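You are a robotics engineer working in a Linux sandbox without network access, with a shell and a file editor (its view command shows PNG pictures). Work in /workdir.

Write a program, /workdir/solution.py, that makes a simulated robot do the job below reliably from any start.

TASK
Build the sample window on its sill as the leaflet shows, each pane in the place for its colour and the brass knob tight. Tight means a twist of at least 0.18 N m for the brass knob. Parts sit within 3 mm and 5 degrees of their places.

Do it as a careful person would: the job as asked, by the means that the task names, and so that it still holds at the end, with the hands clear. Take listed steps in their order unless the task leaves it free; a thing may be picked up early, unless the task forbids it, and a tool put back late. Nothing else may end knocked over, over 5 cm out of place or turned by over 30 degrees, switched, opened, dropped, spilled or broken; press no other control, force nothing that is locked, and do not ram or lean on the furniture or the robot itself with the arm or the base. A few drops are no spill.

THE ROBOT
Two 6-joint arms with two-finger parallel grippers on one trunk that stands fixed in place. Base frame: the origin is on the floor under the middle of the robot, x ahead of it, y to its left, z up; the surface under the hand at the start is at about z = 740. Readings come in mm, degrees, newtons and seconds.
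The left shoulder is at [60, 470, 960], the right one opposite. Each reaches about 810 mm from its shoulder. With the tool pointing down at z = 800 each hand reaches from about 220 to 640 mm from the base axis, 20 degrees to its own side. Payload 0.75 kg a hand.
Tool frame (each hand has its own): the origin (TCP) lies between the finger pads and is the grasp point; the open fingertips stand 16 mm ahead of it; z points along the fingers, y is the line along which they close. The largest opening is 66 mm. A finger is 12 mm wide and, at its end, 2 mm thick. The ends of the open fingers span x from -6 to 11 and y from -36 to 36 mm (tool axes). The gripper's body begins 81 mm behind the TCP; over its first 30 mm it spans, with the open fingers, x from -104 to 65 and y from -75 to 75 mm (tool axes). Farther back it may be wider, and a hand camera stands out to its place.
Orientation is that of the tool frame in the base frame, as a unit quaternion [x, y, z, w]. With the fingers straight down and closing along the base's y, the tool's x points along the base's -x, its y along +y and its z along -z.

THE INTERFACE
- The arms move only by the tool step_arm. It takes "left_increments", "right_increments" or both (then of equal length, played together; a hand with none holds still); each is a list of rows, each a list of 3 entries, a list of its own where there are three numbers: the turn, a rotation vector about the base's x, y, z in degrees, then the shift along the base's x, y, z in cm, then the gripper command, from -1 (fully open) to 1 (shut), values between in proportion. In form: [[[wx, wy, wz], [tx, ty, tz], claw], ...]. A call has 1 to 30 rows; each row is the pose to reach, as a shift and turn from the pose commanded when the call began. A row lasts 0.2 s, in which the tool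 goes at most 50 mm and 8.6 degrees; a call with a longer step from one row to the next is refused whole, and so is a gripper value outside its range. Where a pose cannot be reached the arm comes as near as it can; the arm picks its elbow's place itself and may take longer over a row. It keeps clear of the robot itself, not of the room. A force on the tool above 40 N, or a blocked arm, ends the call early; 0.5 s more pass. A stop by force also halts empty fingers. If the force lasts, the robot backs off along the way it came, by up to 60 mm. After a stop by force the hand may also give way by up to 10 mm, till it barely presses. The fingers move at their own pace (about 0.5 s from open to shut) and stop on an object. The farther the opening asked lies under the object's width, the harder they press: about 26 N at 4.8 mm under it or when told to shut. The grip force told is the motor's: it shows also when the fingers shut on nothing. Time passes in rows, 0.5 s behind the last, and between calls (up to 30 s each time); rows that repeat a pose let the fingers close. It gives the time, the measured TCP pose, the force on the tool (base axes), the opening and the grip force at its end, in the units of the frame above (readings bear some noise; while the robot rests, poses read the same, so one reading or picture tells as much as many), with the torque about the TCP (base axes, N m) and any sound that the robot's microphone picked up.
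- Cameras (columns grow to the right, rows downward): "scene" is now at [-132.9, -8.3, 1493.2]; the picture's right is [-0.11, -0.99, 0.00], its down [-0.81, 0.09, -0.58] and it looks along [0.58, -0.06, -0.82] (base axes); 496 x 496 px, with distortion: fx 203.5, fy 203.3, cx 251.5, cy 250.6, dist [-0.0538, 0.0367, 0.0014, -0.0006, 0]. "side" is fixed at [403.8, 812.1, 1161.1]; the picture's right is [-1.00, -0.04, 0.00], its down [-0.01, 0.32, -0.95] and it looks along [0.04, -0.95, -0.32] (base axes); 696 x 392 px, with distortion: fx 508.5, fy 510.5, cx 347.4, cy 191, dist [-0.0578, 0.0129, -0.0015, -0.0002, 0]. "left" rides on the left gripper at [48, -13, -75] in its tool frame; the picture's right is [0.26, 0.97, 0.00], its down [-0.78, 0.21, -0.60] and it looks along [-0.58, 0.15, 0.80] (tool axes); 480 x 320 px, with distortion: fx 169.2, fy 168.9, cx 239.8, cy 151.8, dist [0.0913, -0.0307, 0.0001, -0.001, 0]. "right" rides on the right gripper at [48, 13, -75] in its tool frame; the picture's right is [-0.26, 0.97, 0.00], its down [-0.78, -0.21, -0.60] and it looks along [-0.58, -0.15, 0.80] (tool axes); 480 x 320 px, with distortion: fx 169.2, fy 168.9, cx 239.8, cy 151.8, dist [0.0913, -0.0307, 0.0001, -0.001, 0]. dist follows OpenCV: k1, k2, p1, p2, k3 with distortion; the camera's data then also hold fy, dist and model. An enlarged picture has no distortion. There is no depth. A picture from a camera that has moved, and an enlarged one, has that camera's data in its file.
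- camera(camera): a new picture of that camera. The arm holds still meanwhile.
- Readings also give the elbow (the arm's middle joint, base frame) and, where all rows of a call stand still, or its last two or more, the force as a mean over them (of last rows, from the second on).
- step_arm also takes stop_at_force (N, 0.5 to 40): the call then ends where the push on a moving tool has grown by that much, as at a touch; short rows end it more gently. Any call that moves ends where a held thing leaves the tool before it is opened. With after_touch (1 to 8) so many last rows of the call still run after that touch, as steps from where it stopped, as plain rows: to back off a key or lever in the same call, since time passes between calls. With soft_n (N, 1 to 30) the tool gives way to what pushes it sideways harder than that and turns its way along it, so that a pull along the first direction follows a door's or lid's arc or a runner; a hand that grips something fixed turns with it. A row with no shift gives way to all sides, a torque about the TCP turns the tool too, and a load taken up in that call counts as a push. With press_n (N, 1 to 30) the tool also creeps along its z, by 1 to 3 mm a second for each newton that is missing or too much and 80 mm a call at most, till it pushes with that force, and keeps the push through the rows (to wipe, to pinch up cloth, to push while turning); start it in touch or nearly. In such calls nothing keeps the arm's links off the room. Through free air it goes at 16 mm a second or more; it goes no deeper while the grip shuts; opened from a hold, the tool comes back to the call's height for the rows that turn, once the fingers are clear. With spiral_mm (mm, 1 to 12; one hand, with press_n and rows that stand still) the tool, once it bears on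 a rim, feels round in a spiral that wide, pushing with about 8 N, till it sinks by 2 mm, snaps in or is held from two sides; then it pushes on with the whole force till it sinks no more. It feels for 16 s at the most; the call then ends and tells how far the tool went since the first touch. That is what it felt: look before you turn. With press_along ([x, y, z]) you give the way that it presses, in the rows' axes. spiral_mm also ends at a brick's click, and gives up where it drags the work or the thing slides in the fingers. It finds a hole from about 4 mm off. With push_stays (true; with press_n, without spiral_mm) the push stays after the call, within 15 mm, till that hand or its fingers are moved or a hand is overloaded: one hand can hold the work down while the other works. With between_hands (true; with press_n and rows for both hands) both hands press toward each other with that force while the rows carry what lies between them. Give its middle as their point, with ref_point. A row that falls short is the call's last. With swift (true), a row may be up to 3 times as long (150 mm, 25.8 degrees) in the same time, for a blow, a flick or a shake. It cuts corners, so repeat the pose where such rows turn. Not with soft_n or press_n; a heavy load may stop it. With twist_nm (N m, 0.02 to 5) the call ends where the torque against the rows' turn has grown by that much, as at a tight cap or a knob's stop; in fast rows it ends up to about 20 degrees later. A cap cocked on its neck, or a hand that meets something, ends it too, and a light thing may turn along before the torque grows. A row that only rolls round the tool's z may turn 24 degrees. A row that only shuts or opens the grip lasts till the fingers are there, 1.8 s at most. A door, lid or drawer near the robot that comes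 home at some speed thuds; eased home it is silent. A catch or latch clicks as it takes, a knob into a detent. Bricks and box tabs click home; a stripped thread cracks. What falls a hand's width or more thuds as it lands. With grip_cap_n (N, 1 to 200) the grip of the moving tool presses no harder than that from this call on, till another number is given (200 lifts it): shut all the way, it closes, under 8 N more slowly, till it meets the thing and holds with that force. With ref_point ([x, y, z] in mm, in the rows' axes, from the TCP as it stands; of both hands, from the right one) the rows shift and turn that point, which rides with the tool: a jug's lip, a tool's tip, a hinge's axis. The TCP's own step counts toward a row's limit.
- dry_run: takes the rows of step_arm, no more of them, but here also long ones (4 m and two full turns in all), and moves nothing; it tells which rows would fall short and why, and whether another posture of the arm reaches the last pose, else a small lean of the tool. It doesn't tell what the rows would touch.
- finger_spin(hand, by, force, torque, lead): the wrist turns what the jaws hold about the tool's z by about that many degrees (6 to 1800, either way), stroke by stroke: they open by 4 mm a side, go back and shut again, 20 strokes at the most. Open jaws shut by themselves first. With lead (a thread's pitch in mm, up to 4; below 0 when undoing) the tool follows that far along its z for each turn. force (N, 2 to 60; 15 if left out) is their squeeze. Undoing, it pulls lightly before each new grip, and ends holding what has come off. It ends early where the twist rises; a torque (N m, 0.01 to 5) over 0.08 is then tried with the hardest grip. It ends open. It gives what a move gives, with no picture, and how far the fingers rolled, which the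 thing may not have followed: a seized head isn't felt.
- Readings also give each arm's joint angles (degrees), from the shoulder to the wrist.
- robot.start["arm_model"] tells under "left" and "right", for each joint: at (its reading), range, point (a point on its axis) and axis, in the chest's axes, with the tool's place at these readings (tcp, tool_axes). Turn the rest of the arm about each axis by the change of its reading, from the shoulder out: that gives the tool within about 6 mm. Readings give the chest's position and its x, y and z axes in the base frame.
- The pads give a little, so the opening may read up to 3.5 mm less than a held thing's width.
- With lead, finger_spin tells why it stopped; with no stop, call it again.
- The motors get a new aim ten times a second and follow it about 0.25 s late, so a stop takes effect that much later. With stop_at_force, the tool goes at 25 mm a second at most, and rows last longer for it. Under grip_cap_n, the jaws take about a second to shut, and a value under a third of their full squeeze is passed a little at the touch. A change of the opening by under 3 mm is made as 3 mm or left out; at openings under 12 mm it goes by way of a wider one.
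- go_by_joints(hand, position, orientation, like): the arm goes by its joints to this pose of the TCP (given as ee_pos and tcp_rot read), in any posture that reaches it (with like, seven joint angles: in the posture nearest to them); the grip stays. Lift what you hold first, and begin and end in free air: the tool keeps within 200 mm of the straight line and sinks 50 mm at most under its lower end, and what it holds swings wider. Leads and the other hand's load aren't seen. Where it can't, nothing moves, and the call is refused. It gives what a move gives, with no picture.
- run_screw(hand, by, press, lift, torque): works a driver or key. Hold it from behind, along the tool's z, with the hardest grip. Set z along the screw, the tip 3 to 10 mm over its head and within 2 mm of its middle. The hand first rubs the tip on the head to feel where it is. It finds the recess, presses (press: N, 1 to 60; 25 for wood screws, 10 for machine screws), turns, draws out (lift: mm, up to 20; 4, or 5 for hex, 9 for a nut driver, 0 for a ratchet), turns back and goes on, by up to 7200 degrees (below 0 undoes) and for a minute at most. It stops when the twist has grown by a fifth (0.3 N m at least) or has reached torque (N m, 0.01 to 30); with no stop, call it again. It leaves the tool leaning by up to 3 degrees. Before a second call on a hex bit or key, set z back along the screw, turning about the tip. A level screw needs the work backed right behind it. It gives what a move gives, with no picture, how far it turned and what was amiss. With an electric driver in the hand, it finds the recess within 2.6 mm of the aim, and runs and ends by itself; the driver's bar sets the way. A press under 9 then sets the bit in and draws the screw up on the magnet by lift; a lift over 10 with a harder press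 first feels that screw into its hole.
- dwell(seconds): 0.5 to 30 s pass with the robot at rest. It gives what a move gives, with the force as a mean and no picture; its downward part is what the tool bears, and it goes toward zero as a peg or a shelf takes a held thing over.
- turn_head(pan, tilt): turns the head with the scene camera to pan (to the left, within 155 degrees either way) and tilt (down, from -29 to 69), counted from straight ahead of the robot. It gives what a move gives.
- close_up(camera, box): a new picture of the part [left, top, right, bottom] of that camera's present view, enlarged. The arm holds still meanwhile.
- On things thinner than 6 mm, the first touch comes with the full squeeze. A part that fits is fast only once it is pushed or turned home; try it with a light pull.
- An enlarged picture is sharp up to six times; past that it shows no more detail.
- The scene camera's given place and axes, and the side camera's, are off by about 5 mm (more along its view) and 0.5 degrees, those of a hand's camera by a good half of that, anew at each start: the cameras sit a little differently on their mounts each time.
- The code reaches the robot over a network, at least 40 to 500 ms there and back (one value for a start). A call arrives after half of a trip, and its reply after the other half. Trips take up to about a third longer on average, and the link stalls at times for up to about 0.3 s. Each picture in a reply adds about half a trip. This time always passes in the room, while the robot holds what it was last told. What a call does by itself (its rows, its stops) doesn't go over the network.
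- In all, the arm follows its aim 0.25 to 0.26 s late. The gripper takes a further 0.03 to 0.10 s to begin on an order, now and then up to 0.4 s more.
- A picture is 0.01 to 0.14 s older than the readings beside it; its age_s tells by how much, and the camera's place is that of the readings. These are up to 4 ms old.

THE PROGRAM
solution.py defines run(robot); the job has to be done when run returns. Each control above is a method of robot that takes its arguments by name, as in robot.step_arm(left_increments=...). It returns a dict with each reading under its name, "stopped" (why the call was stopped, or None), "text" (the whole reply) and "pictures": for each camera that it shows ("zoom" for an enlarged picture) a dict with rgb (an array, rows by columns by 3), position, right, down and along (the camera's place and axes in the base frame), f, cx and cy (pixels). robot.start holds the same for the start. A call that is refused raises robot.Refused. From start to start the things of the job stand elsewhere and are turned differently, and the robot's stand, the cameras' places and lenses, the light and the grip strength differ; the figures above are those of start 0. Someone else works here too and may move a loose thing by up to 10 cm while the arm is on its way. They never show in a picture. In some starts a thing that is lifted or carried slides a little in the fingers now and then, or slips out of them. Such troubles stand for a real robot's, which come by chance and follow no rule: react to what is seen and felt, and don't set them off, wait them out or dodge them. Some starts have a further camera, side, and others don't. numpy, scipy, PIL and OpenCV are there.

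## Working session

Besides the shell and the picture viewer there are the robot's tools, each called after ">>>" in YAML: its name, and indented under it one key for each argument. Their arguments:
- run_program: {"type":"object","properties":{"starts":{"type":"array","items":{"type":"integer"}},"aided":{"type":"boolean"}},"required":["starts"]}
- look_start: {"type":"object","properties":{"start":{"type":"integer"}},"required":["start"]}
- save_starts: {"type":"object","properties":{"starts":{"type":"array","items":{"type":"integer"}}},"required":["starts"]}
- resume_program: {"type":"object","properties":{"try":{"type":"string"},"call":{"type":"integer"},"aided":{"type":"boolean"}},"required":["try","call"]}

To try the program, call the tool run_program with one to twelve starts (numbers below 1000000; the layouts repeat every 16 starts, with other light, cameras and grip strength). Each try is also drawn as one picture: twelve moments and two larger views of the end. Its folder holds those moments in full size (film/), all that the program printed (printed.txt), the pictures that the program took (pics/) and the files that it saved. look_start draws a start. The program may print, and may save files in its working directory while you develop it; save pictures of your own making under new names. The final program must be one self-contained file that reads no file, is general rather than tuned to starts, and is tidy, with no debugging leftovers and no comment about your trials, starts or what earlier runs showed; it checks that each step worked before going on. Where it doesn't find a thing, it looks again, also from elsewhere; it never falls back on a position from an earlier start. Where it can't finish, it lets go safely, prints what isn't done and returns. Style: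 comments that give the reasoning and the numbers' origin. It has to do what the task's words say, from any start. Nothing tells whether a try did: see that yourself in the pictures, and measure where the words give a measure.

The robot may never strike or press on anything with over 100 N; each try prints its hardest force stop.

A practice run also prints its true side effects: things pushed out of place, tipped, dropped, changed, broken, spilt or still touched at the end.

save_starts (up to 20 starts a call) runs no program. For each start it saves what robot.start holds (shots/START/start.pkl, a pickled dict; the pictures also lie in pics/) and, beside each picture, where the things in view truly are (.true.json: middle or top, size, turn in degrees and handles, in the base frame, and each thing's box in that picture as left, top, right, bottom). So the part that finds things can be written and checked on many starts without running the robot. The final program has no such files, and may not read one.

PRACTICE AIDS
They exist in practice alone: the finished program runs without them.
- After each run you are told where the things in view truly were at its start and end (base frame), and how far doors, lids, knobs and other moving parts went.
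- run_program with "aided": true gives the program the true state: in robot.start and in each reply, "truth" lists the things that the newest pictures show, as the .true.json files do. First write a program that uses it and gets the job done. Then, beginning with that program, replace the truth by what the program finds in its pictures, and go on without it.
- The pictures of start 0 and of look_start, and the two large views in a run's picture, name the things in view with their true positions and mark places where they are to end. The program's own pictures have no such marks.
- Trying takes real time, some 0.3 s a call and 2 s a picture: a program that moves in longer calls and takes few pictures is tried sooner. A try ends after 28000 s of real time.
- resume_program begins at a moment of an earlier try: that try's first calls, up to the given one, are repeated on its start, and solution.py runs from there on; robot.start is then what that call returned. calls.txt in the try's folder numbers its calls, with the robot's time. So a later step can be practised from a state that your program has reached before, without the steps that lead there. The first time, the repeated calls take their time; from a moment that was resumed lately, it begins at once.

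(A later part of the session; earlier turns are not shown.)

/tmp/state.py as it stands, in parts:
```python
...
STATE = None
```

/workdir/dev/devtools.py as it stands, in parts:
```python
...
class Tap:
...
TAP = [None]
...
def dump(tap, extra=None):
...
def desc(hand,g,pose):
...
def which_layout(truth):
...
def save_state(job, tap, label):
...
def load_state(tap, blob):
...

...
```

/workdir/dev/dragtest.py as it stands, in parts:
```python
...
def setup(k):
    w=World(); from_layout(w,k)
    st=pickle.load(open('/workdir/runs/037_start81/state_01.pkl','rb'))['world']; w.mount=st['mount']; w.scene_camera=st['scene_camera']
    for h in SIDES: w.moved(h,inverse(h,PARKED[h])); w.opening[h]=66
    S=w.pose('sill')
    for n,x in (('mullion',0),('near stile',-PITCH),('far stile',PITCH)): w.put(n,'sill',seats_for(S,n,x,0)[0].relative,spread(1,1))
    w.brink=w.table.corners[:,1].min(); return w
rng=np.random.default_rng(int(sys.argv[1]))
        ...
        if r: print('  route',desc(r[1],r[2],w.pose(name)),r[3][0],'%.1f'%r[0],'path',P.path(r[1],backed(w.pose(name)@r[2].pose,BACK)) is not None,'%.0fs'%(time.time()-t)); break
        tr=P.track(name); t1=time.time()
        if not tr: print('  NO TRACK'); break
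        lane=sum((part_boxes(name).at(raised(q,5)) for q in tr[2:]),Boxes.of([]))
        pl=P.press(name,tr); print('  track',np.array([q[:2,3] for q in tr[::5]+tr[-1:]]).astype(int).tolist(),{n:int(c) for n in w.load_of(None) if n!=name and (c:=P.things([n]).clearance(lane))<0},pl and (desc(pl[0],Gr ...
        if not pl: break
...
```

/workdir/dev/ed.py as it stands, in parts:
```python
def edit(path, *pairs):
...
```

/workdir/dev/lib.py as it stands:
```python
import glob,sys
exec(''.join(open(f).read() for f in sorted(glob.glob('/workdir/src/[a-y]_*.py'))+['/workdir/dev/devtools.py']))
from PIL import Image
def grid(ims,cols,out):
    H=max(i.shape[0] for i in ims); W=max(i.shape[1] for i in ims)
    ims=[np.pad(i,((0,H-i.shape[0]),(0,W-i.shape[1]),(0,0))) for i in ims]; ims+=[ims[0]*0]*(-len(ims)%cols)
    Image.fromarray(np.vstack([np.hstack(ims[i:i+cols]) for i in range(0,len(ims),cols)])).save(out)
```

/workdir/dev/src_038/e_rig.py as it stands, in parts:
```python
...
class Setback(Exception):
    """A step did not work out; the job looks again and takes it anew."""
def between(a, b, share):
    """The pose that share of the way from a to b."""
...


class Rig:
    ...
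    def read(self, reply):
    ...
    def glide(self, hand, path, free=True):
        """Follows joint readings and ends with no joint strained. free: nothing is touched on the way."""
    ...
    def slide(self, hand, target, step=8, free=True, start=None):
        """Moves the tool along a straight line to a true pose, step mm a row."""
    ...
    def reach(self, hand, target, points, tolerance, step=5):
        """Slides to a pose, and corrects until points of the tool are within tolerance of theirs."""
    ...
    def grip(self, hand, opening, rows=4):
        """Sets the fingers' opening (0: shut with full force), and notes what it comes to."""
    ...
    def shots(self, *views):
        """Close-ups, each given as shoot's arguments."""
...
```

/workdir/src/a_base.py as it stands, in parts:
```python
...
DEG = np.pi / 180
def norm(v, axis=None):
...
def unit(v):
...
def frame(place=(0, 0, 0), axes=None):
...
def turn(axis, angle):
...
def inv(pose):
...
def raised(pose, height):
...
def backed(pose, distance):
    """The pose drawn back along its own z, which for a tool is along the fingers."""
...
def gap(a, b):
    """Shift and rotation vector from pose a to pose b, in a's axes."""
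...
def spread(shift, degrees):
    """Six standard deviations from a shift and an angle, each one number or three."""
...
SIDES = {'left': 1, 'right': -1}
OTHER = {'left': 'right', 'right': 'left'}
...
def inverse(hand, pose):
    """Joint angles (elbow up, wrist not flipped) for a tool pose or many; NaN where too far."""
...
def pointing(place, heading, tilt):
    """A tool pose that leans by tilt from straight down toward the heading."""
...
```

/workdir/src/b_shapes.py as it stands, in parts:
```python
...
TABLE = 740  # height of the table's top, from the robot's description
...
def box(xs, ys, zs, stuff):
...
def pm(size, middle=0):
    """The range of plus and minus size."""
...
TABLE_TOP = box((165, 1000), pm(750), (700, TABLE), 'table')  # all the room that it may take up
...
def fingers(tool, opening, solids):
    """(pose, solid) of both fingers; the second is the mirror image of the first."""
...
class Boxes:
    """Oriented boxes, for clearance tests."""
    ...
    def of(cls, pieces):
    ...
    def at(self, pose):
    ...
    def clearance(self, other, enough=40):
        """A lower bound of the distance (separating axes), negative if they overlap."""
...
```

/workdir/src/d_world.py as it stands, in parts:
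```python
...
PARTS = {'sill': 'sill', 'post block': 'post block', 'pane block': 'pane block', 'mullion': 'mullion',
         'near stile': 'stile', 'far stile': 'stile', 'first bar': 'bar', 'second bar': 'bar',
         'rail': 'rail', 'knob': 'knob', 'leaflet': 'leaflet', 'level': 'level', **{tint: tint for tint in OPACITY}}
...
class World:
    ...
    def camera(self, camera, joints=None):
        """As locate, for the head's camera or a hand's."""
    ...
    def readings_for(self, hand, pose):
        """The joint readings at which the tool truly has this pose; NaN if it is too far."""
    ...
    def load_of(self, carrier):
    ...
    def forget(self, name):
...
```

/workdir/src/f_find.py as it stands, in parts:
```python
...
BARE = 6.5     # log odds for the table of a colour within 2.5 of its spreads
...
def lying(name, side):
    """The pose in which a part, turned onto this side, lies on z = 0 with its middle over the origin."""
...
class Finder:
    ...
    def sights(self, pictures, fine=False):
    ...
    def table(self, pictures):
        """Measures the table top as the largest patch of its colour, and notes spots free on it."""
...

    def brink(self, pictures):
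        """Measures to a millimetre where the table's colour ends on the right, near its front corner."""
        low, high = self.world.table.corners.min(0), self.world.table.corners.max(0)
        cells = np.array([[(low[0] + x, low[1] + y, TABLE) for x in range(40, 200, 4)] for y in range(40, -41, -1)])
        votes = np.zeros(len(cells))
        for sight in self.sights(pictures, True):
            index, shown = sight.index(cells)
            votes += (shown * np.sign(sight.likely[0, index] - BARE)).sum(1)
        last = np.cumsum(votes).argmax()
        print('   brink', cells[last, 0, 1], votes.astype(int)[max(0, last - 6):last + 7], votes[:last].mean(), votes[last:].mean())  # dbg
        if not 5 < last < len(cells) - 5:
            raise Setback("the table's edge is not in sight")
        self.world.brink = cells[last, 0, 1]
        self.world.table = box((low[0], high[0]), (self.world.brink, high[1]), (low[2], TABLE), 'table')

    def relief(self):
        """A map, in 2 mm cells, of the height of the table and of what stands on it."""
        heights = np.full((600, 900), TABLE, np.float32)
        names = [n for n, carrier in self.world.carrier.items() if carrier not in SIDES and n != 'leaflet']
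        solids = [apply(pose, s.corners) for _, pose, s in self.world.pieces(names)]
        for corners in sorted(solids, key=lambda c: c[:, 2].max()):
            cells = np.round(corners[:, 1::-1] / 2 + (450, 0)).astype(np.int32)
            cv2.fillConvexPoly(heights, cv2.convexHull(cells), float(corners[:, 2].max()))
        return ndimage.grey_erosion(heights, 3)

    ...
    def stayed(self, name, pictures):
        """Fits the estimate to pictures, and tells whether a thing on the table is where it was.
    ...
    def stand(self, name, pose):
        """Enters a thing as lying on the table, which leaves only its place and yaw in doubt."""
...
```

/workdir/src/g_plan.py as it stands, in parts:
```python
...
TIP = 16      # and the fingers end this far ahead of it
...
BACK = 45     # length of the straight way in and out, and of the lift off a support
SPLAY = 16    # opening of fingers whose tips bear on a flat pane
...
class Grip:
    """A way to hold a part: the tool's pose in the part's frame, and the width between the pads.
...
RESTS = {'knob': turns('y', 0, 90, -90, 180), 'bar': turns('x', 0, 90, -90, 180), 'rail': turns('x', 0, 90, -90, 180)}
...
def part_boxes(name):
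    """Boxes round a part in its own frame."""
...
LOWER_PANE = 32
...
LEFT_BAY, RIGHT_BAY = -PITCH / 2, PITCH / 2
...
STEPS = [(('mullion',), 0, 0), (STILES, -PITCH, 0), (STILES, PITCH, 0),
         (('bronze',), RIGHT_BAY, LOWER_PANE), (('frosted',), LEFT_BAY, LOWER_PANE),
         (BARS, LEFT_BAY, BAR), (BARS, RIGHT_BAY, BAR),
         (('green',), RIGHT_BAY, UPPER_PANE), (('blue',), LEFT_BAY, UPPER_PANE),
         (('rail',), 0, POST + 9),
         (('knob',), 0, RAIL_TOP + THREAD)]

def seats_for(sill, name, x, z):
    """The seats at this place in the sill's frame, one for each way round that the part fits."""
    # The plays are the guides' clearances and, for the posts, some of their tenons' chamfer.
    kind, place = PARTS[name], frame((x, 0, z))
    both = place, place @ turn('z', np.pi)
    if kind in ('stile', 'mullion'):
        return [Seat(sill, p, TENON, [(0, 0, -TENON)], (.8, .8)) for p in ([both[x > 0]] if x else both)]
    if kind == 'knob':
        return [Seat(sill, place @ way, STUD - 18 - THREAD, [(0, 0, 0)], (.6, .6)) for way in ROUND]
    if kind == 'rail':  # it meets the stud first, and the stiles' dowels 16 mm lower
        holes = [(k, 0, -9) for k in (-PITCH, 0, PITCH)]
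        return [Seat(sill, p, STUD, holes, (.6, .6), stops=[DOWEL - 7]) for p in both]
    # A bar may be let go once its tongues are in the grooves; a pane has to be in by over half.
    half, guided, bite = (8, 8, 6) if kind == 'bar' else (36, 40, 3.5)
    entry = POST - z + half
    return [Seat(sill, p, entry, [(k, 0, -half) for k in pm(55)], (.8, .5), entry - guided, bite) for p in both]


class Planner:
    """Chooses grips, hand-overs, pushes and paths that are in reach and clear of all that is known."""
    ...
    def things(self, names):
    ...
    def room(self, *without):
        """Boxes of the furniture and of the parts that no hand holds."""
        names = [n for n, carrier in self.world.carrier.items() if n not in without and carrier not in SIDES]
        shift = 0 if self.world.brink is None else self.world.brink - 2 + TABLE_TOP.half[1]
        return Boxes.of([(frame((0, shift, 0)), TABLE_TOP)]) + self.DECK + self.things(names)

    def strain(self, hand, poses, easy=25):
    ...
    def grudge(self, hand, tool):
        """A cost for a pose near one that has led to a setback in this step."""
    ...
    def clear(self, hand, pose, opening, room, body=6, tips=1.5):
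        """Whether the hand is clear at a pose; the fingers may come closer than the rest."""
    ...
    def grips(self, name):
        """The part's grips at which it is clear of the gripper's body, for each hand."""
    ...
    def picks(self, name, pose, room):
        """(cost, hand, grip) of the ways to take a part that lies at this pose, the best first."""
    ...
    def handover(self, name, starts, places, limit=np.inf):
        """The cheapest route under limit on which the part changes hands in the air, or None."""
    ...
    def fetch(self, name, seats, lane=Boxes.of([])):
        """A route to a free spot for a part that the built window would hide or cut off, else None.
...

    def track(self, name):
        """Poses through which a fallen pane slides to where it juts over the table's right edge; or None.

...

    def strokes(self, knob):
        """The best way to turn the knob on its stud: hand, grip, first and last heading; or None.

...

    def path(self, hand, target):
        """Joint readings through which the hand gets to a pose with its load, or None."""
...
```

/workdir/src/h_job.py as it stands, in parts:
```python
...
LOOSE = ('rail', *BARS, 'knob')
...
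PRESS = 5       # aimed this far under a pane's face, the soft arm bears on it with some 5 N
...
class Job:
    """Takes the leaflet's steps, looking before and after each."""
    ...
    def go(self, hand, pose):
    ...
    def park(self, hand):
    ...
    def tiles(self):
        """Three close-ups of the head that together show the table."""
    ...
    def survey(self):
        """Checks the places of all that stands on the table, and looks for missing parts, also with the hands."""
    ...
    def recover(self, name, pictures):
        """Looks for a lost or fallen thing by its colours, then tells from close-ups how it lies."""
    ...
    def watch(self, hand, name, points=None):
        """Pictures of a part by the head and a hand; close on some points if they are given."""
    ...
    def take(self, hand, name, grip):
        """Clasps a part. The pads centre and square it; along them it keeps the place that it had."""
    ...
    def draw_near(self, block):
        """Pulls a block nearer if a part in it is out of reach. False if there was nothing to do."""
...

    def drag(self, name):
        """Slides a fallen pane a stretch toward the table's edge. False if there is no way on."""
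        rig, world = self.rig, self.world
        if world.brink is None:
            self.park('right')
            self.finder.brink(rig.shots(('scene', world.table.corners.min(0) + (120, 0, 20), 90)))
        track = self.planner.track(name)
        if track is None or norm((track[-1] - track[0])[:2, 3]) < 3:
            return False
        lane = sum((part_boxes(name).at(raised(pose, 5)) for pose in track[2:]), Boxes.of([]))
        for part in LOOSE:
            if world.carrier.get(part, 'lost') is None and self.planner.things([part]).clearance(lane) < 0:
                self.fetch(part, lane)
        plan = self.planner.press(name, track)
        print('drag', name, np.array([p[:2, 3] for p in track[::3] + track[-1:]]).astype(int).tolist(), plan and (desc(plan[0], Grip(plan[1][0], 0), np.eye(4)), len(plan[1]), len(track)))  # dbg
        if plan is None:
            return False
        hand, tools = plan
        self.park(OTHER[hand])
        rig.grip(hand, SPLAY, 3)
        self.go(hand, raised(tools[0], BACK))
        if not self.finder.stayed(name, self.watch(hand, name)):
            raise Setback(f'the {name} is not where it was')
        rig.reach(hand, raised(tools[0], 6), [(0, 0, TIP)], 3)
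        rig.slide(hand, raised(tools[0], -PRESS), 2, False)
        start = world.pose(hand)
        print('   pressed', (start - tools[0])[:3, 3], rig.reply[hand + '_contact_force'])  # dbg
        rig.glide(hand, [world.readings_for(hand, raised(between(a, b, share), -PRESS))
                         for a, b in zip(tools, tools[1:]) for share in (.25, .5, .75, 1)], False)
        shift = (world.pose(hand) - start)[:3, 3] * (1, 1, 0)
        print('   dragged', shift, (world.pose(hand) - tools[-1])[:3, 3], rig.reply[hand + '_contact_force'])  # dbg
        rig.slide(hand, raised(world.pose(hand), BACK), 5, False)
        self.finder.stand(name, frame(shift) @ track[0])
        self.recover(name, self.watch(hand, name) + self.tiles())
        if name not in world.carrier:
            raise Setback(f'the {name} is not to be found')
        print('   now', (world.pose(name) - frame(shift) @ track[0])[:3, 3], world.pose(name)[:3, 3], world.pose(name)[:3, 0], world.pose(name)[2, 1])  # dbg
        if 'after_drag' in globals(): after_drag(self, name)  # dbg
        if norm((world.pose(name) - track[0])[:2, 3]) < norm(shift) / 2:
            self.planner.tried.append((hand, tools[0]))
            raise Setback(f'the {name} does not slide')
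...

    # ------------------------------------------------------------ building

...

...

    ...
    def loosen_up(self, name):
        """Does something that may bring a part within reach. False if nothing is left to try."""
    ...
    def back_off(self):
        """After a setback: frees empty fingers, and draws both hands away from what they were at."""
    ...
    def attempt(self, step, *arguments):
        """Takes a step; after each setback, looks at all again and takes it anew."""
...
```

View /workdir/runs/038_start108/film.png

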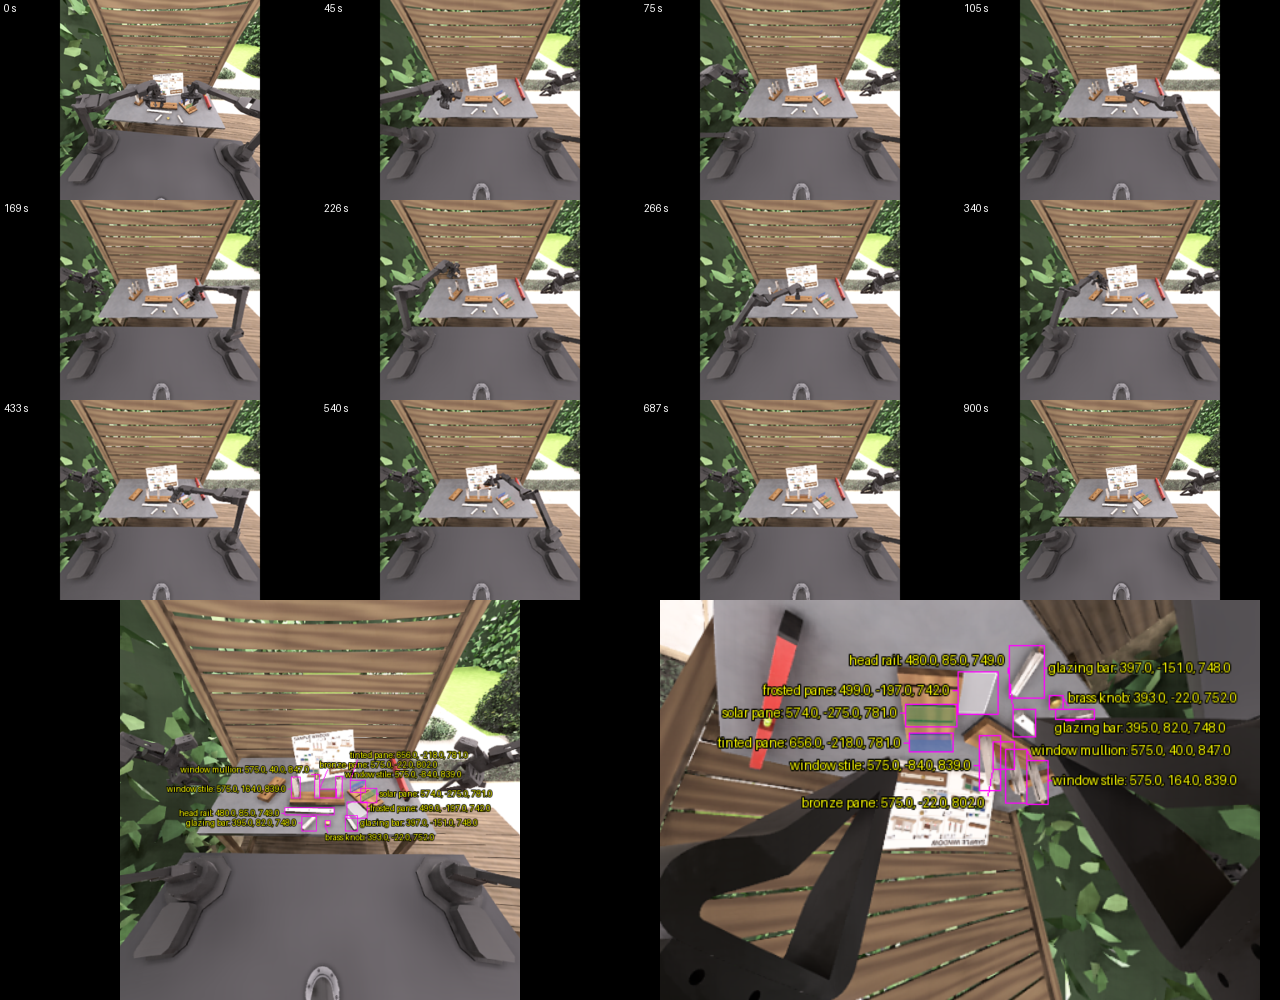

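```bash
cd /workdir; sed -n 104,156p src/a_base.py; grep -n -E "def lying|def rests_like|def spins|FALLS|def foot_of" -A8 src/f_find.py | sed -n 1,70p
```

```text
# elbow's and the wrist's ranges end here 7 or 8 degrees before they are straight.
SIDES = {'left': 1, 'right': -1}
OTHER = {'left': 'right', 'right': 'left'}
UPPER_ARM, FOREARM, HAND = (59.55, 0, 300), 300, 199.74
LOWEST = np.radians([-175, -104, 18, -175, 8, -175])
HIGHEST = np.radians([175, 70, 178, 175, 126, 175])
JOINT_AXES = 'zyyzyz'
JOINT_STEPS = [frame(p) for p in ((0, 0, 0), (0, 0, 0), UPPER_ARM, (0, 0, FOREARM), (0, 0, 0), (0, 0, 0))]
TOOL_STEP = frame((0, 0, HAND))


def shoulder(hand):
    return np.array([60, 470 * SIDES[hand], 960.])


def chain(hand, q):
    """The frames behind each of the six joints, then the tool's."""
    pose, frames = frame(shoulder(hand)), []
    for step, axis, angle in zip(JOINT_STEPS, JOINT_AXES, q):
        pose = pose @ step @ turn(axis, angle)
        frames.append(pose)
    return frames + [pose @ TOOL_STEP]


def forward(hand, q):
    return chain(hand, q)[-1]


def inverse(hand, pose):
    """Joint angles (elbow up, wrist not flipped) for a tool pose or many; NaN where too far."""
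    x, y, z = (pose[..., :3, 3] - HAND * pose[..., :3, 2] - shoulder(hand)).T
    upper, skew = norm(UPPER_ARM), np.arctan2(UPPER_ARM[0], UPPER_ARM[2])
    cosine = (x * x + y * y + z * z - upper ** 2 - FOREARM ** 2) / (2 * upper * FOREARM)
    bend, waist = np.arccos(np.where(np.abs(cosine) <= 1, cosine, np.nan)), np.arctan2(y, x)
    slope = np.arctan2(np.hypot(x, y), z) + bend - np.arctan2(FOREARM * np.sin(bend), upper + FOREARM * cosine)
    # The tool's axes along the base's, then along the forearm's, which slopes that far from upright.
    x, y, z = pose[..., 0, :3].T, pose[..., 1, :3].T, pose[..., 2, :3].T
    x, y = np.cos(waist) * x + np.sin(waist) * y, np.cos(waist) * y - np.sin(waist) * x
    x, z = np.cos(slope) * x - np.sin(slope) * z, np.sin(slope) * x + np.cos(slope) * z
    return np.array([waist, slope - bend - skew, bend + skew, np.arctan2(y[2], x[2]),
                     np.arccos(np.clip(z[2], -1, 1)), np.arctan2(z[1], -z[0])]).T


def joint_room(q):
    """Angle left to the nearest end of a range, the stretched elbow or the straight wrist."""
    return np.nan_to_num(np.minimum(q - LOWEST, HIGHEST - q).min(-1), nan=-1)


def pointing(place, heading, tilt):
    """A tool pose that leans by tilt from straight down toward the heading."""
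    return frame(place) @ turn('z', heading) @ turn('y', np.pi - tilt)


30:FALLS = {'knob': turns('x', 0), 'bar': turns('x', 0), 'rail': turns('x', 0), 'stile': turns('y', 90, -90),
31-         'mullion': turns('y', 90, -90), **{tint: turns('x', 90, 45, -45) for tint in OPACITY}}
32-SPINS = {'stile': turns('z', 90, 180, 270), 'mullion': turns('z', 90),
33-         'bar': turns('x', 90), 'rail': turns('x', 90, 180, 270)}
34-
35-
36:def lying(name, side):
37-    """The pose in which a part, turned onto this side, lies on z = 0 with its middle over the origin."""
38-    return frame(-np.r_[apply(side, middle_of(name))[:2], apply(side, corners_of(name))[:, 2].min()]) @ side
39-
40-
41:def foot_of(name, pose):
42-    """The point under a part's middle, as low as the part reaches."""
43-    return np.r_[apply(pose, middle_of(name))[:2], apply(pose, corners_of(name))[:, 2].min()]
44-
45-
46:def spins(name, pose):
47-    return [pose] + [pose @ spin for spin in SPINS.get(PARTS[name], [])]
48-
49-
50:def rests_like(name, pose):
51-    """Guesses (see Finder.reconsider) at a fallen part: its spins, each resting at the same height."""
52-    for spun in spins(name, pose):
53-        rest = frame(foot_of(name, pose)) @ lying(name, frame(axes=spun[:3, :3]))
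54-        flat = np.abs(rest[2, :3]).max() > .999
55-        sizes = spread((3, 3, .6), (.6, .6, 3)) if flat else spread(3, 3)
56-        yield None, rest, sizes, inv(rest) @ frame(apply(rest, middle_of(name)))
57-
58-
--
344:        rests = [lying(name, side) for side in FALLS[PARTS[name]]]
345-        guise = [(np.eye(4), s) for s in SHAPES[PARTS[name]]]
346-        with self.without(name):
347-            found = [f for leaning in {False, name != 'knob'}
348-                     for f in self.search(name, pictures, rests, guise, fallen=True, leaning=leaning)]
349-        found.sort(key=lambda f: -f[0])
350-        return [pose for gain, pose in found if gain > .6 * found[0][0]]
351-
352-    def poise(self, pose, pictures):
```

```bash
cd /workdir; cat > dev/edgetest2.py <<'E'
exec(open('/workdir/dev/dragtest.py').read().split('rng=')[0])
name='frosted'
for k in map(int,sys.argv[1:]):
    w=setup(k); P=Planner(w); front=w.table.corners[:,0].min()
    room=Boxes.of([(frame((front-2-165,w.brink-2+750,0)),TABLE_TOP)])+P.DECK+P.things([n for n in w.carrier if n!=name and PARTS[n] not in RESTS])
    print('layout',k,'front',front,'brink',w.brink)
    for yaw in (0,30,60,90,120,150):
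        row=[]
        for edge,u in [('F',y) for y in np.arange(w.brink+60,150,70)]+[('R',x) for x in np.arange(front+30,560,60)]:
            r='-'
            for inset in 24,12:
                place=(front+inset+4,u) if edge=='F' else (u,w.brink+inset+4)
                pose=frame((*place,TABLE))@lying(name,turn('z',yaw*DEG)@turn('x',np.pi/2))
                p=P.picks(name,pose,room)
                if p: r='%d/%d/%.1f%s'%(inset,len(p),p[0][0],p[0][1][0]); break
            if r!='-': row.append('%s%d:%s'%(edge,u,r))
        print('  yaw',yaw,' '.join(row),flush=True)
E
(timeout 550 python3 dev/edgetest2.py 1 3 15 > /tmp/e1.txt 2>&1 &) ; timeout 550 python3 dev/edgetest2.py 9 8 7; sleep 15; cat /tmp/e1.txt
```

```text
layout 9 front 275.0 brink -750.0
  yaw 0 R305:12/1/5.5r
  yaw 30 R305:24/2/5.3r R365:24/1/5.5r
  yaw 60 R305:24/1/5.3r R365:24/1/5.5r
  yaw 90 R305:24/4/4.8r R365:24/1/5.5r
  yaw 120 R305:24/1/5.3r R365:24/1/5.5r
  yaw 150 R305:24/1/5.5r R365:12/1/4.4r
layout 8 front 325.0 brink -700.0
  yaw 0 F-640:24/1/5.5r F-570:24/1/5.4r R355:12/1/5.4r
  yaw 30 R355:24/1/5.5r R415:24/2/5.3r
  yaw 60 F-570:24/1/5.4r R355:24/3/5.3r R415:24/1/5.4r
  yaw 90 R355:24/5/4.7r R415:24/3/4.9r
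  yaw 120 F-640:24/1/5.5r R355:24/4/5.3r R415:24/1/5.4r
  yaw 150 F-640:12/2/4.4r R355:24/2/5.3r R415:12/1/4.3r
layout 7 front 225.0 brink -750.0
  yaw 0 R255:12/1/5.5r
  yaw 30 R255:12/3/4.3r R315:24/1/5.5r
  yaw 60 R255:24/1/5.3r R315:12/1/4.9r
  yaw 90 R255:24/3/4.8r R315:24/1/5.5r
  yaw 120 R255:24/1/5.3r R315:12/1/4.4r
  yaw 150 R255:24/1/5.5r
layout 1 front 225.0 brink -700.0
  yaw 0 
  yaw 30 R315:24/1/5.4r
  yaw 60 R315:12/1/4.8r
  yaw 90 R255:12/1/5.5r R315:12/2/4.9r
  yaw 120 R315:24/1/5.5r
  yaw 150 R255:12/1/5.5r
layout 3 front 275.0 brink -700.0
  yaw 0 
  yaw 30 R305:12/2/4.4r R365:24/2/5.3r
  yaw 60 R305:24/1/5.5r R365:12/2/4.7r
  yaw 90 R305:24/2/4.8r R365:24/1/5.4r
  yaw 120 R305:24/1/5.5r R365:24/1/5.5r
  yaw 150 R305:24/1/5.5r
layout 15 front 325.0 brink -650.0
  yaw 0 F-590:24/3/4.7r F-520:24/1/5.3r
  yaw 30 F-590:24/1/5.5r R355:24/2/5.4r R415:24/3/5.3r R475:12/1/5.5r
  yaw 60 F-590:24/1/5.5r F-520:24/1/5.3r R355:24/2/5.3r R415:24/2/5.3r
  yaw 90 R355:24/2/4.7r R415:24/3/4.7r
  yaw 120 F-590:24/2/5.3r R355:24/3/5.3r R415:24/3/5.3r
  yaw 150 F-590:12/3/4.4r R355:24/2/5.3r R415:12/4/4.2r
```

```bash
cd /workdir; sed -n 58,135p src/f_find.py; cat dev/ed.py; sed -n 30,56p src/d_world.py
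```

```text
class Skin:
    """Points spread evenly over a shape's outer faces, with normals, materials and area each."""

    def __init__(self, solids, count):
        rng, solids = np.random.default_rng(0), [s for s in solids if s.stuff in TONES]
        hulls = [ConvexHull(s.corners) for s in solids]
        triangles = np.vstack([h.points[h.simplices] for h in hulls])
        owners = np.concatenate([[list(TONES).index(s.stuff)] * len(h.simplices) for s, h in zip(solids, hulls)])
        areas = norm(np.cross(triangles[:, 1] - triangles[:, 0], triangles[:, 2] - triangles[:, 0]), 1) / 2
        k = np.searchsorted(np.cumsum(areas), (np.arange(count) + .5) / count * areas.sum())
        points = (rng.dirichlet(np.ones(3), count)[..., None] * triangles[k]).sum(1)
        normals = np.vstack([h.equations[:, :3] for h in hulls])[k]
        outer = ~np.any([(np.c_[points + .5 * normals, np.ones(count)] @ s.planes.T < 0).all(1) for s in solids], 0)
        self.points, self.normals, self.stuffs = points[outer], normals[outer], owners[k][outer]
        self.area = areas.sum() / count


class Sight:
    """A picture held against the known scene: how much likelier each pixel is for each material."""

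    def __init__(self, world, picture, fine):
        self.picture = picture
        self.shrink = shrink = 1 if fine or picture['f'] < 400 else 2
        self.camera = world.camera(picture['camera'], picture['joints'])[0]
        self.size = np.array(picture['rgb'].shape[1::-1]) // shrink
        small = cv2.resize(picture['rgb'].astype(np.float32), tuple(self.size.tolist()), interpolation=cv2.INTER_AREA)
        pixels = np.indices(self.size[::-1]).reshape(2, -1).T[:, ::-1]
        self.ways = rays(picture, self.camera, (pixels + .5) * shrink - .5)
        scene = world.scene(picture)
        self.depth, piece = cast(scene, self.camera[:3, 3], self.ways)[:2]
        stuffs = [list(TONES).index(s.stuff if s.stuff in TONES else 'dark') for _, _, s in scene]
        known = np.array(stuffs + [-1])[piece]
        tones = np.log(small.reshape(-1, 3) + 6) @ OPPONENTS
        # The table fills most of where it is expected, so its median gives exposure and cast.
        self.usable = (known == 0).sum() > 300
        tones -= np.median(tones[known == 0], 0) if self.usable else 0
        self.brightness = tones[:, 0]
        densities = [sum(np.exp(-.5 * (((tones - mean) / size) ** 2).sum(1)) / np.prod(size) for mean, size in modes)
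                     / len(modes) / (2 * np.pi) ** 1.5 for modes in TONES.values()]
        self.likely = np.log1p(np.array(densities, np.float32) / ANY_TONE)
        self.gain = self.likely - np.where(known < 0, 3, self.likely[known, np.arange(len(known))])
        self.beyond = known < 0

    def index(self, points):
        """The pixel of each point, and whether it shows there: in view and behind nothing known."""
        pixels = np.floor((project(self.picture, self.camera, points) + .5) / self.shrink)
        shown = ((pixels >= 0) & (pixels < self.size)).all(-1)
        index = np.where(shown, pixels[..., 1] * self.size[0] + pixels[..., 0], 0).astype(int)
        return index, shown & (norm(points - self.camera[:3, 3], -1) < self.depth[index] + 12)

    def groove(self, pose):
        """How much darker a post at this pose is where its groove should be, on top and down the side."""
        facing = apply(inv(pose), self.camera[:3, 3])[0] > 100
        line = np.array([(10, 0, POST)] * 2 + [(13, 0, z) for z in (110, 120, 130, 140) if facing])
        index, shown = self.index(apply(pose, line + np.array([(0, -7.5, 0), (0, 0, 0), (0, 7.5, 0)])[:, None]))
        return ((.5, -1, .5) @ self.brightness[index] - .2) @ shown.all(0)

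    def trace(self, poses):
        """The knob's gain at each of some poses close together, over some 1000 rays round it."""
        eye, solids, (brass, bore) = self.camera[:3, 3], SHAPES['knob'], map(list(TONES).index, ('brass', 'bore'))
        way = apply(poses[0], middle_of('knob')) - eye
        near = np.flatnonzero((self.ways @ way > np.sqrt(way @ way - 24 ** 2)) & (self.depth > norm(way) - 12))
        near = near[::len(near) // 1000 + 1]
        stuffs = np.array([s.stuff for s in solids] + ['none'])[[
            cast([('knob', pose, s) for s in solids], eye, self.ways[near])[1] for pose in poses]]
        # Its outline is nearly a circle from all sides, so the small bore counts several times.
        in_bore = self.gain[bore, near] + 4 * np.maximum(self.likely[bore, near] - self.likely[brass, near], -1.5)
        return (stuffs == 'brass') @ self.gain[brass, near] + (stuffs == 'bore') @ in_bore

    def hints(self, stuff, height):
        """Where pixels of this material that nothing known explains meet a level plane."""
        chosen = (self.gain[stuff] > 2) & (self.ways[:, 2] < -.1) & (~self.beyond | (height > TABLE + 100))
        along = (height - self.camera[2, 3]) / self.ways[chosen, 2]
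        return (self.camera[:3, 3] + along[:, None] * self.ways[chosen])[along < self.depth[chosen] + 12]


def judge(sights, skin, poses):
def edit(path, *pairs):
    path='/workdir/src/'+path if '/' not in path else path
    s=open(path).read()
    for a,b in pairs:
        if isinstance(a,tuple):
            i=s.index(a[0]); j=s.index(a[1],i) if a[1] else len(s); s=s[:i]+b+s[j:]
        else:
            assert s.count(a)==1,(path,a,s.count(a)); s=s.replace(a,b)
    open(path,'w').write(s)
class World:
    """A Kalman filter over the robot's errors and the parts' poses.

    A part's pose is kept relative to its carrier: the table (None), a hand or another part.
    """

    def __init__(self):
        sizes = {'scene': spread(4, .5)}
        sizes.update({(hand, k): v for hand in SIDES for k, v in ARM_ERRORS.items()})
        self.errors = {key: np.zeros(6) for key in sizes}
        self.errors.update({(hand, 'tool'): PADS.copy() for hand in SIDES})
        sizes.update({name: spread(1, 1) for name in PARTS})
        self.slot = {key: slice(6 * i, 6 * i + 6) for i, key in enumerate(sizes)}
        self.cov = np.diag(np.concatenate(list(sizes.values())) ** 2)
        self.carrier, self.relative, self.free_spots = {}, {}, []
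        self.fallen = set()  # parts that have had a fall, and so may be taken for lying on another side
        self.joints, self.opening, self.mount, self.scene_camera = {}, {}, {}, None
        self.table = box((330, 680), pm(480), (TABLE - 20, TABLE), 'table')  # within reach; measured later
        self.brink = None  # y of the table's right edge, once it is measured closely
        self.rng = np.random.default_rng(0)

    def snapshot(self):
        return {key: getattr(self, key).copy() for key in ('errors', 'cov', 'carrier', 'relative')}

    def restore(self, snapshot):
        vars(self).update({key: value.copy() for key, value in snapshot.items()})
```

```bash
cd /workdir; cat > /tmp/e.py <<'E'
exec(open('/workdir/dev/ed.py').read())
edit('d_world.py',("        self.brink = None  # y of the table's right edge, once it is measured closely\n",
"        self.brink = None  # the table's front right corner, once it is measured closely\n"))
edit('f_find.py',(("    def brink(self, pictures):","    def relief(self):"),'''    def brink(self, pictures):
        """Measures to a millimetre where the table's colour ends on the right, near its front corner."""
        low, high = self.world.table.corners.min(0), self.world.table.corners.max(0)
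        cells = np.array([[(low[0] + x, low[1] + y, TABLE) for x in range(40, 200, 4)] for y in range(40, -41, -1)])
        votes, front = np.zeros(len(cells)), TABLE_TOP.corners[:, 0].min()
        for sight in self.sights(pictures, True):
            index, shown = sight.index(cells)
            votes += (shown * np.sign(sight.likely[0, index] - BARE)).sum(1)
            if sight.index(cells[0, :1] - (65, 0, 0))[1].all():  # else it may go on under the deck's rim
                front = low[0] - 12
        last = np.cumsum(votes).argmax()
        print('   brink', front, cells[last, 0, 1], votes.astype(int)[max(0, last - 6):last + 7], votes[:last].mean(), votes[last:].mean())  # dbg
        if not 5 < last < len(cells) - 5:
            raise Setback("the table's edge is not in sight")
        self.world.brink = front, cells[last, 0, 1]
        self.world.table = box((low[0], high[0]), (cells[last, 0, 1], high[1]), (low[2], TABLE), 'table')

'''))
edit('g_plan.py',("""        shift = 0 if self.world.brink is None else self.world.brink - 2 + TABLE_TOP.half[1]
        return Boxes.of([(frame((0, shift, 0)), TABLE_TOP)]) + self.DECK + self.things(names)
""","""        shift = np.subtract(self.world.brink, TABLE_TOP.corners.min(0)[:2] + 2) if self.world.brink else (0, 0)
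        return Boxes.of([(frame((*shift, 0)), TABLE_TOP)]) + self.DECK + self.things(names)
"""),
(("    def track(self, name):","    def strokes(self, knob):"),'''    def track(self, name, seats):
        """Poses through which a fallen pane slides to where it juts over the table's right edge; or None.

        It is wider than the fingers open, so only there can it be taken. The track keeps 25 mm from
        other things where it can, and rather crosses loose parts than fixed ones.
        """
        world, here, room = self.world, self.world.pose(name), self.room(name)
        level = Rotation.align_vectors((0, 0, np.sign(here[2, 1])), here[:3, 1])[0].as_matrix()
        flat = lying(name, frame(axes=level @ here[:3, :3]))
        front, edge = world.table.corners.min(0)[:2]
        places = [(x, y) for x in np.arange(front + 30, 700, 15) for y in np.arange(edge + 30, 450, 15)]
        places = np.array([here[:2, 3]] + places)
        prism, costs = Boxes.of([(flat, box(pm(55.5), pm(60), pm(36), 'white'))]), 1 + (places[:, 0] < 250)
        loose = [n for n in world.load_of(None) if PARTS[n] in RESTS]
        for names, weight in (set(world.load_of(None)) - {name, *loose}, 1), (loose, .15):
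            things = self.things(names)
            gaps = np.array([prism.at(frame((*place, TABLE))).clearance(things, 25) for place in places])
            costs = costs + weight * (((25 - gaps) / 10) ** 2 + 30 * (gaps < 0))
        steps = KDTree(places).sparse_distance_matrix(KDTree(places), 22, output_type='coo_matrix')
        totals, before = csgraph.dijkstra(steps.multiply(costs), indices=0, return_predecessors=True)
        # Its middle stays 14 mm or more on the table, and it juts 4 mm farther than the fingers need.
        ends, brinks = [], np.flatnonzero((places[:, 1] == places[1, 1]) & (places[:, 0] < 500))
        for k, inset, yaw in itertools.product(brinks[::2], (22, 14), range(-60, 91, 30)):
            end = frame((places[k, 0], edge + inset, TABLE)) @ turn('z', yaw * DEG) @ flat
            if picks := self.picks(name, frame((0, 4, 0)) @ end, room):
                ends.append((totals[k] / 100 + abs(yaw) / 15 + 3 / len(picks) - inset / 8, k, yaw, end, picks))
        targets = self.places(name, seats, [(hand, g) for hand, g in self.grips(name)])
        for _, k, yaw, end, picks in sorted(ends, key=lambda e: e[0]):
            if self.handover(name, picks, targets):
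                track = [places[k]]
                while (k := before[k]) > 0:
                    track.append(places[k])
                track = [frame((*place, TABLE)) @ flat for place in [places[0]] + track[:0:-1]]
                return track + [between(track[-1], end, share) for share in np.linspace(0, 1, 3 + abs(yaw) // 10)[1:]]
        return None

    def press(self, name, track):
        """Hand and tool poses with which fingertips that bear on a pane draw it farthest along its track."""
        here, room, found = self.world.pose(name), self.room(name), []
        top = here[:3, 1] * np.sign(here[2, 1])
        # They bear on the side that stays on the table; on a leaning pane low down, and not for long.
        aside = unit(top * (1, 1, 0)) * 18 if top[2] < .99 else np.array([0, 10, 0])
        tip = here[:3, 3] + aside + (0, 0, (2.5 - top @ aside) / top[2])
        moves = [pose @ inv(track[0]) for pose in track[:4 if tip[2] > TABLE + 8 else 16]]
        for hand, tilt, way, roll in itertools.product(SIDES, (0, 15, 30, 45), range(0, 360, 30), (0, np.pi)):
            corner = tip + (0, 0, 5 * np.sin(tilt * DEG))  # a tip is 10 mm wide
            tool = backed(pointing(corner, way * DEG, tilt * DEG) @ turn('z', roll), TIP)
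            tools, worst = [], 0
            for pose in (move @ tool for move in moves):
                strain = self.strain(hand, [pose, raised(pose, BACK)], 35)
                if strain is None or not all(self.clear(hand, raised(pose, h), SPLAY, room, 10) for h in (0, BACK)):
                    break
                tools, worst = tools + [pose], max(worst, strain)
            if len(tools) > 1:
                found.append((len(tools) / len(moves) - worst / 3 - tilt / 150 - self.grudge(hand, tool), hand, tools))
        return max(found, key=lambda f: f[0])[1:] if found else None

'''),
("def seats_for(sill, name, x, z):",'''def place_of(name):
    """x and z on the sill of the first place that a part fits."""
    return next(place for names, *place in STEPS if name in names)


def seats_for(sill, name, x, z):'''))
edit('h_job.py',("        track = self.planner.track(name)\n        if track is None or norm((track[-1] - track[0])[:2, 3]) < 3:",
"        track = self.planner.track(name, seats_for(world.pose('sill'), name, *place_of(name)))\n        if track is None or norm(gap(track[0], track[-1]) / spread(3, 5)) < 1:"),
("        if world.brink is None:","        if not world.brink:"))
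edit('/workdir/dev/dragtest.py',("w.brink=w.table.corners[:,1].min(); return w","lo=w.table.corners.min(0); w.brink=(lo[0]-12 if lo[0]>250 else 165,lo[1]); return w"),("tr=P.track(name);","tr=P.track(name,seats_for(w.pose('sill'),name,LEFT_BAY,LOWER_PANE));"))
E
python3 /tmp/e.py; (timeout 400 python3 dev/dragtest.py 1 12 6 > /tmp/o1.txt 2>&1 &); timeout 400 python3 -u dev/dragtest.py 2 4 9; cat /tmp/o1.txt
```

```text
layout 4 pane at [239.73 -23.96] edge (165, np.float64(-600.0))
  track [[239, -23], [250, -90], [250, -165], [250, -240], [250, -315], [250, -390], [250, -465], [295, -540], [325, -578]] {} ('R w0 at(240,753) tilt 0 az 0 cam', 16, 39, True) 31s 1s
  track [[250, -240], [250, -315], [250, -390], [250, -465], [295, -540], [325, -578]] {} ('R w0 at(250,753) tilt 0 az 0 cam', 16, 24, True) 31s 1s
  track [[250, -465], [295, -540], [325, -578]] {} ('R w0 at(252,754) tilt 15 az 180 camup', 9, 9, True) 32s 1s
  route R w5 at(-42,0) tilt 90 az 57 cam pass 9.0 path True 5s
layout 9 pane at [ 500.39 -346.24] edge (np.float64(263.0), np.float64(-750.0))
  track [[500, -346], [425, -390], [365, -465], [335, -540], [335, -615], [335, -690], [335, -736]] {} ('R w0 at(500,753) tilt 0 az 180 cam', 6, 29, True) 15s 1s
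  track [[425, -390], [365, -465], [335, -540], [335, -615], [335, -690], [335, -736]] {} None 15s 0s
```

```bash
cd /workdir; cat /tmp/o1.txt; cat > /tmp/d.py <<'E'
exec(open('/workdir/dev/dragtest.py').read().split('rng=')[0])
w=setup(9); P=Planner(w); name='frosted'
room=P.room(name)
for p in ((425,-390),(410,-405),(395,-420),(380,-450)):
  for way in (0,90,180,270):
    tool=backed(pointing((*p,745),way*DEG,0),TIP)
    print(p,way,inverse('right',tool)/DEG,P.strain('right',[tool,raised(tool,BACK)],35),P.clear('right',tool,16,room,10),P.fingers(16).at(tool).clearance(room))
print({n:w.pose(n)[:3,3] for n in w.load_of(None)})
E
python3 /tmp/d.py
```

```text
(425, -390) 0 [ 12.36  27.44 115.07  -0.    37.48  12.36] 0.03021498425400829 True 5.0
(425, -390) 90 [ 12.36  27.44 115.07   0.    37.48 -77.64] 0.03801392288658843 False -4.2663921686201765e-15
(425, -390) 180 [  12.36   27.44  115.07    0.     37.48 -167.64] 0.9217057554177019 True 3.7999999999999794
(425, -390) 270 [ 12.36  27.44 115.07  -0.    37.48 102.36] 0.042823681765061294 False -4.2663921686199745e-15
(410, -405) 0 [ 10.52  25.4  119.26  -0.    35.34  10.52] 0.06226999797179485 True 1.9651622641598347
(410, -405) 90 [ 10.52  25.4  119.26   0.    35.34 -79.48] 0.07364825224526639 True 4.965162264159835
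(410, -405) 180 [  10.52   25.4   119.26    0.     35.34 -169.48] 1.051047232575464 True 1.965162264159833
(410, -405) 270 [ 10.52  25.4  119.26  -0.    35.34 100.52] 0.07920429001842991 True 5.0
(395, -420) 0 [  8.49  23.46 123.25  -0.    33.29   8.49] 0.103556407629289 True 5.0
(395, -420) 90 [  8.49  23.46 123.25   0.    33.29 -81.51] 0.11864304227573765 True 5.0
(395, -420) 180 [   8.49   23.46  123.25    0.     33.29 -171.51] None True 5.0
(395, -420) 270 [  8.49  23.46 123.25  -0.    33.29  98.49] 0.1242323440436986 True 5.0
(380, -450) 0 [  3.58  21.48 127.33  -0.    31.19   3.58] 0.15668184614697278 True 5.0
(380, -450) 90 [  3.58  21.48 127.33   0.    31.19 -86.42] 0.17699767230134403 True 5.0
(380, -450) 180 [   3.58   21.48  127.33    0.     31.19 -176.42] None True 5.0
(380, -450) 270 [  3.58  21.48 127.33  -0.    31.19  93.58] 0.17982720184389323 True 5.0
{'sill': array([ 525., -110.,  770.]), 'post block': array([436., 206., 768.]), 'pane block': array([ 600., -453.,  760.]), 'rail': array([ 410., -112.,  749.]), 'first bar': array([629., -88., 748.]), 'second bar': array([ 438., -549.,  748.]), 'knob': array([ 392., -370.,  740.]), 'leaflet': array([ 795., -110.,  740.]), 'level': array([ 740., -680.,  740.])}
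```

```bash
cd /workdir; cat > /tmp/e.py <<'E'
exec(open('/workdir/dev/ed.py').read())
edit('g_plan.py',("30 * (gaps < 0)","30 * (gaps < 1)"))
edit('h_job.py',(("    def drag(self, name):","    # ------------------------------------------------------------ building"),'''    def drag(self, name):
        """Slides a fallen pane a stretch toward the table's edge. False if there is no way on."""
        rig, world = self.rig, self.world
        if not world.brink:
            self.park('right')
            self.finder.brink(rig.shots(('scene', world.table.corners.min(0) + (100, 0, 20), 110)))
        track = self.planner.track(name, seats_for(world.pose('sill'), name, *place_of(name)))
        if track is None or norm(gap(track[0], track[-1]) / spread(3, 5)) < 1:
            return False
        lane = sum((part_boxes(name).at(raised(pose, 5)) for pose in track[2:]), Boxes.of([]))
        for part in LOOSE:
            if world.carrier.get(part, 'lost') is None and self.planner.things([part]).clearance(lane) < 1:
                self.fetch(part, lane)
        plan = self.planner.press(name, track)
        print('drag', name, np.array([p[:2, 3] for p in track[::3] + track[-1:]]).astype(int).tolist(), plan and (desc(plan[0], Grip(plan[1][0], 0), np.eye(4)), len(plan[1]), len(track)))  # dbg
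        if plan is None:
            return False
        hand, tools = plan
        self.park(OTHER[hand])
        rig.grip(hand, SPLAY, 3)
        self.go(hand, raised(tools[0], BACK))
        if not self.finder.stayed(name, self.watch(hand, name)):
            raise Setback(f'the {name} is not where it was')
        rig.reach(hand, raised(tools[0], 6), [(0, 0, TIP)], 3)
        rig.slide(hand, raised(tools[0], -PRESS), 2, False)
        print('   pressed', (world.pose(hand) - tools[0])[:3, 3], rig.reply[hand + '_contact_force'])  # dbg
        rig.glide(hand, [world.readings_for(hand, raised(between(a, b, share), -PRESS))
                         for a, b in zip(tools, tools[1:]) for share in (.25, .5, .75, 1)], False)
        lag = (tools[-1] - world.pose(hand))[:3, 3] * (1, 1, 0)
        print('   dragged', (world.pose(hand) - tools[-1])[:3, 3], rig.reply[hand + '_contact_force'])  # dbg
        end = raised(tools[-1], -PRESS)
        rig.slide(hand, frame(lag * min(1, 6 / norm(lag))) @ end, 2, False, end)
        print('   made up', (world.pose(hand) - tools[-1])[:3, 3], rig.reply[hand + '_contact_force'])  # dbg
        rig.slide(hand, raised(world.pose(hand), BACK), 5, False)
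        goal = track[len(tools) - 1]
        self.finder.stand(name, goal)
        self.recover(name, self.watch(hand, name) + self.tiles())
        if 'after_drag' in globals(): after_drag(self, name, goal)  # dbg
        if name not in world.carrier:
            raise Setback(f'the {name} is not to be found')
        if norm((world.pose(name) - goal)[:2, 3]) > 10 + norm((goal - track[0])[:2, 3]) / 2:
            self.planner.tried.append((hand, tools[0]))
            raise Setback(f'the {name} does not slide')
        return True

'''))
edit('/workdir/dev/dragtest.py',("clearance(lane))<0","clearance(lane))<1"))
E
python3 /tmp/e.py; cat > dev/t_pane.py <<'E'
import traceback
TN={'frosted pane':'frosted','bronze pane':'bronze','tinted pane':'blue','solar pane':'green'}
def truth(name):
    return [(t['centre'], t['yaw'], t.get('tilt')) for t in TAP[0].camera(camera='scene').get('truth', []) if TN.get(t['name']) == name]
def lie(p): return p[:3, 3], 'yaw %.0f' % (np.arctan2(p[1, 0], p[0, 0]) / DEG % 180), 'flat %.3f' % abs(p[2, 1])
def after_drag(job, name, goal):
    print('AFTER goal', *lie(goal), 'seen', name in job.world.carrier and lie(job.world.pose(name)), 'TRUE', truth(name))
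    save_state(job, TAP[0], 'd%d' % TAP[0].n)
def run(robot):
    tap = Tap(robot); TAP[0] = tap; name = 'bronze'; x, z = place_of(name)
    try:
        if STATE: job = load_state(tap, STATE)
        else:
            job = Job(tap); job.at = 0; job.attempt(job.wake)
        world, rig = job.world, job.rig
        def right():
            for _ in range(12):
                route = job.planner.route(name, seats_for(world.pose('sill'), name, x, z))
                if not route:
                    if not job.loosen_up(name): raise Setback('no route')
                    continue
                _, hand, grip, (act, *how) = route
                print('ROUTE', name, desc(hand, grip, world.pose(name)), act)
                job.park(OTHER[hand])
                if world.carrier[name] != hand: job.take(hand, name, grip)
                if act == 'seat' or name not in world.fallen: return
                print('TAKEN', lie(world.pose(name)), truth(name))
                (job.hand_over if act == 'pass' else job.lay_down)(hand, name, *how)
            raise Setback('too many')
        if not STATE:
            lay = which_layout(robot.start['truth']); rng = np.random.default_rng(lay)
            def first():
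                picks = job.planner.picks(name, world.pose(name), job.planner.room(name))
                if not picks: job.draw_near('pane block'); raise Setback('again')
                job.park(OTHER[picks[0][1]]); job.take(picks[0][1], name, picks[0][2])
            job.attempt(first)
            hand = world.carrier[name]; front = world.table.corners[:, 0].min()
            for k in range(2000):
                place = np.array([rng.uniform(front + 70, 520), rng.uniform(-420, -120), TABLE + 75])
                pose = frame(place) @ turn('z', rng.uniform(-3.14, 3.14)) @ turn('x', rng.uniform(25, 50) * DEG)
                tool = pose @ inv(world.relative[name])
                if Boxes.of([(frame(place * (1, 1, 0)), box(pm(70), pm(70), (745, 900), 'white'))]).clearance(job.planner.room(), 2) < 2: continue
                if job.planner.strain(hand, [tool]) is not None and job.planner.clear(hand, tool, 66, job.planner.room(), 15, 15) and job.planner.path(hand, tool):
                    job.go(hand, tool); break
            print('DROP', k, lie(world.pose(name)))
            rig.grip(hand, 40, 5); world.forget(name); job.hunches.clear()
            job.back_off(); job.survey()
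            print('FOUND', name in world.carrier and lie(world.pose(name)), truth(name))
            save_state(job, tap, 'fallen')
        for tries in range(2):
            try:
                if tries: job.back_off(); job.survey()
                right(); print('RIGHTED', lie(world.pose(name)), truth(name)); break
            except Setback as e: print('Setback', e)
    except Exception: traceback.print_exc(file=__import__('sys').stdout)
    dump(tap); print('\n' * 3000)
E
cat /tmp/o1.txt; dev/mk.sh dev/t_pane.py 99
```

```text
layout 12 pane at [386.83 231.58] edge (np.float64(313.0), np.float64(-600.0))
  track [[386, 231], [385, 150], [385, 75], [385, 0], [385, -75], [385, -150], [385, -225], [385, -300], [385, -375], [385, -450], [400, -525], [445, -578]] {} ('L w0 at(387,753) tilt 0 az 90 cam', 8, 55, True) 14s 2s
  track [[385, 120], [385, 45], [385, -30], [385, -105], [385, -180], [385, -255], [385, -330], [385, -405], [385, -480], [430, -555], [445, -578]] {} ('L w0 at(386,754) tilt 15 az -120 camdn', 2, 48, True) 14s 1s
  track [[385, 105], [385, 30], [385, -45], [385, -120], [385, -195], [385, -270], [385, -345], [385, -420], [385, -495], [437, -566], [445, -578]] {} None 14s 0s
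layout 6 pane at [ 504.71 -141.05] edge (165, np.float64(-550.0))
  track [[504, -141], [565, -205], [565, -280], [565, -355], [490, -385], [415, -385], [340, -385], [295, -445], [295, -509], [295, -527]] {} ('R w0 at(505,753) tilt 0 az 60 cam', 16, 45, True) 33s 1s
  track [[565, -355], [490, -385], [415, -385], [340, -385], [295, -445], [295, -509], [295, -527]] {} ('R w0 at(565,753) tilt 0 az -150 cam', 16, 30, True) 33s 2s
  track [[340, -385], [295, -445], [295, -509], [295, -527]] {} ('R w0 at(342,754) tilt 15 az 150 camup', 15, 15, True) 33s 2s
  route R w5 at(42,28) tilt 90 az 71 cam pass 16.7 path True 5s
2788 solution.py
```

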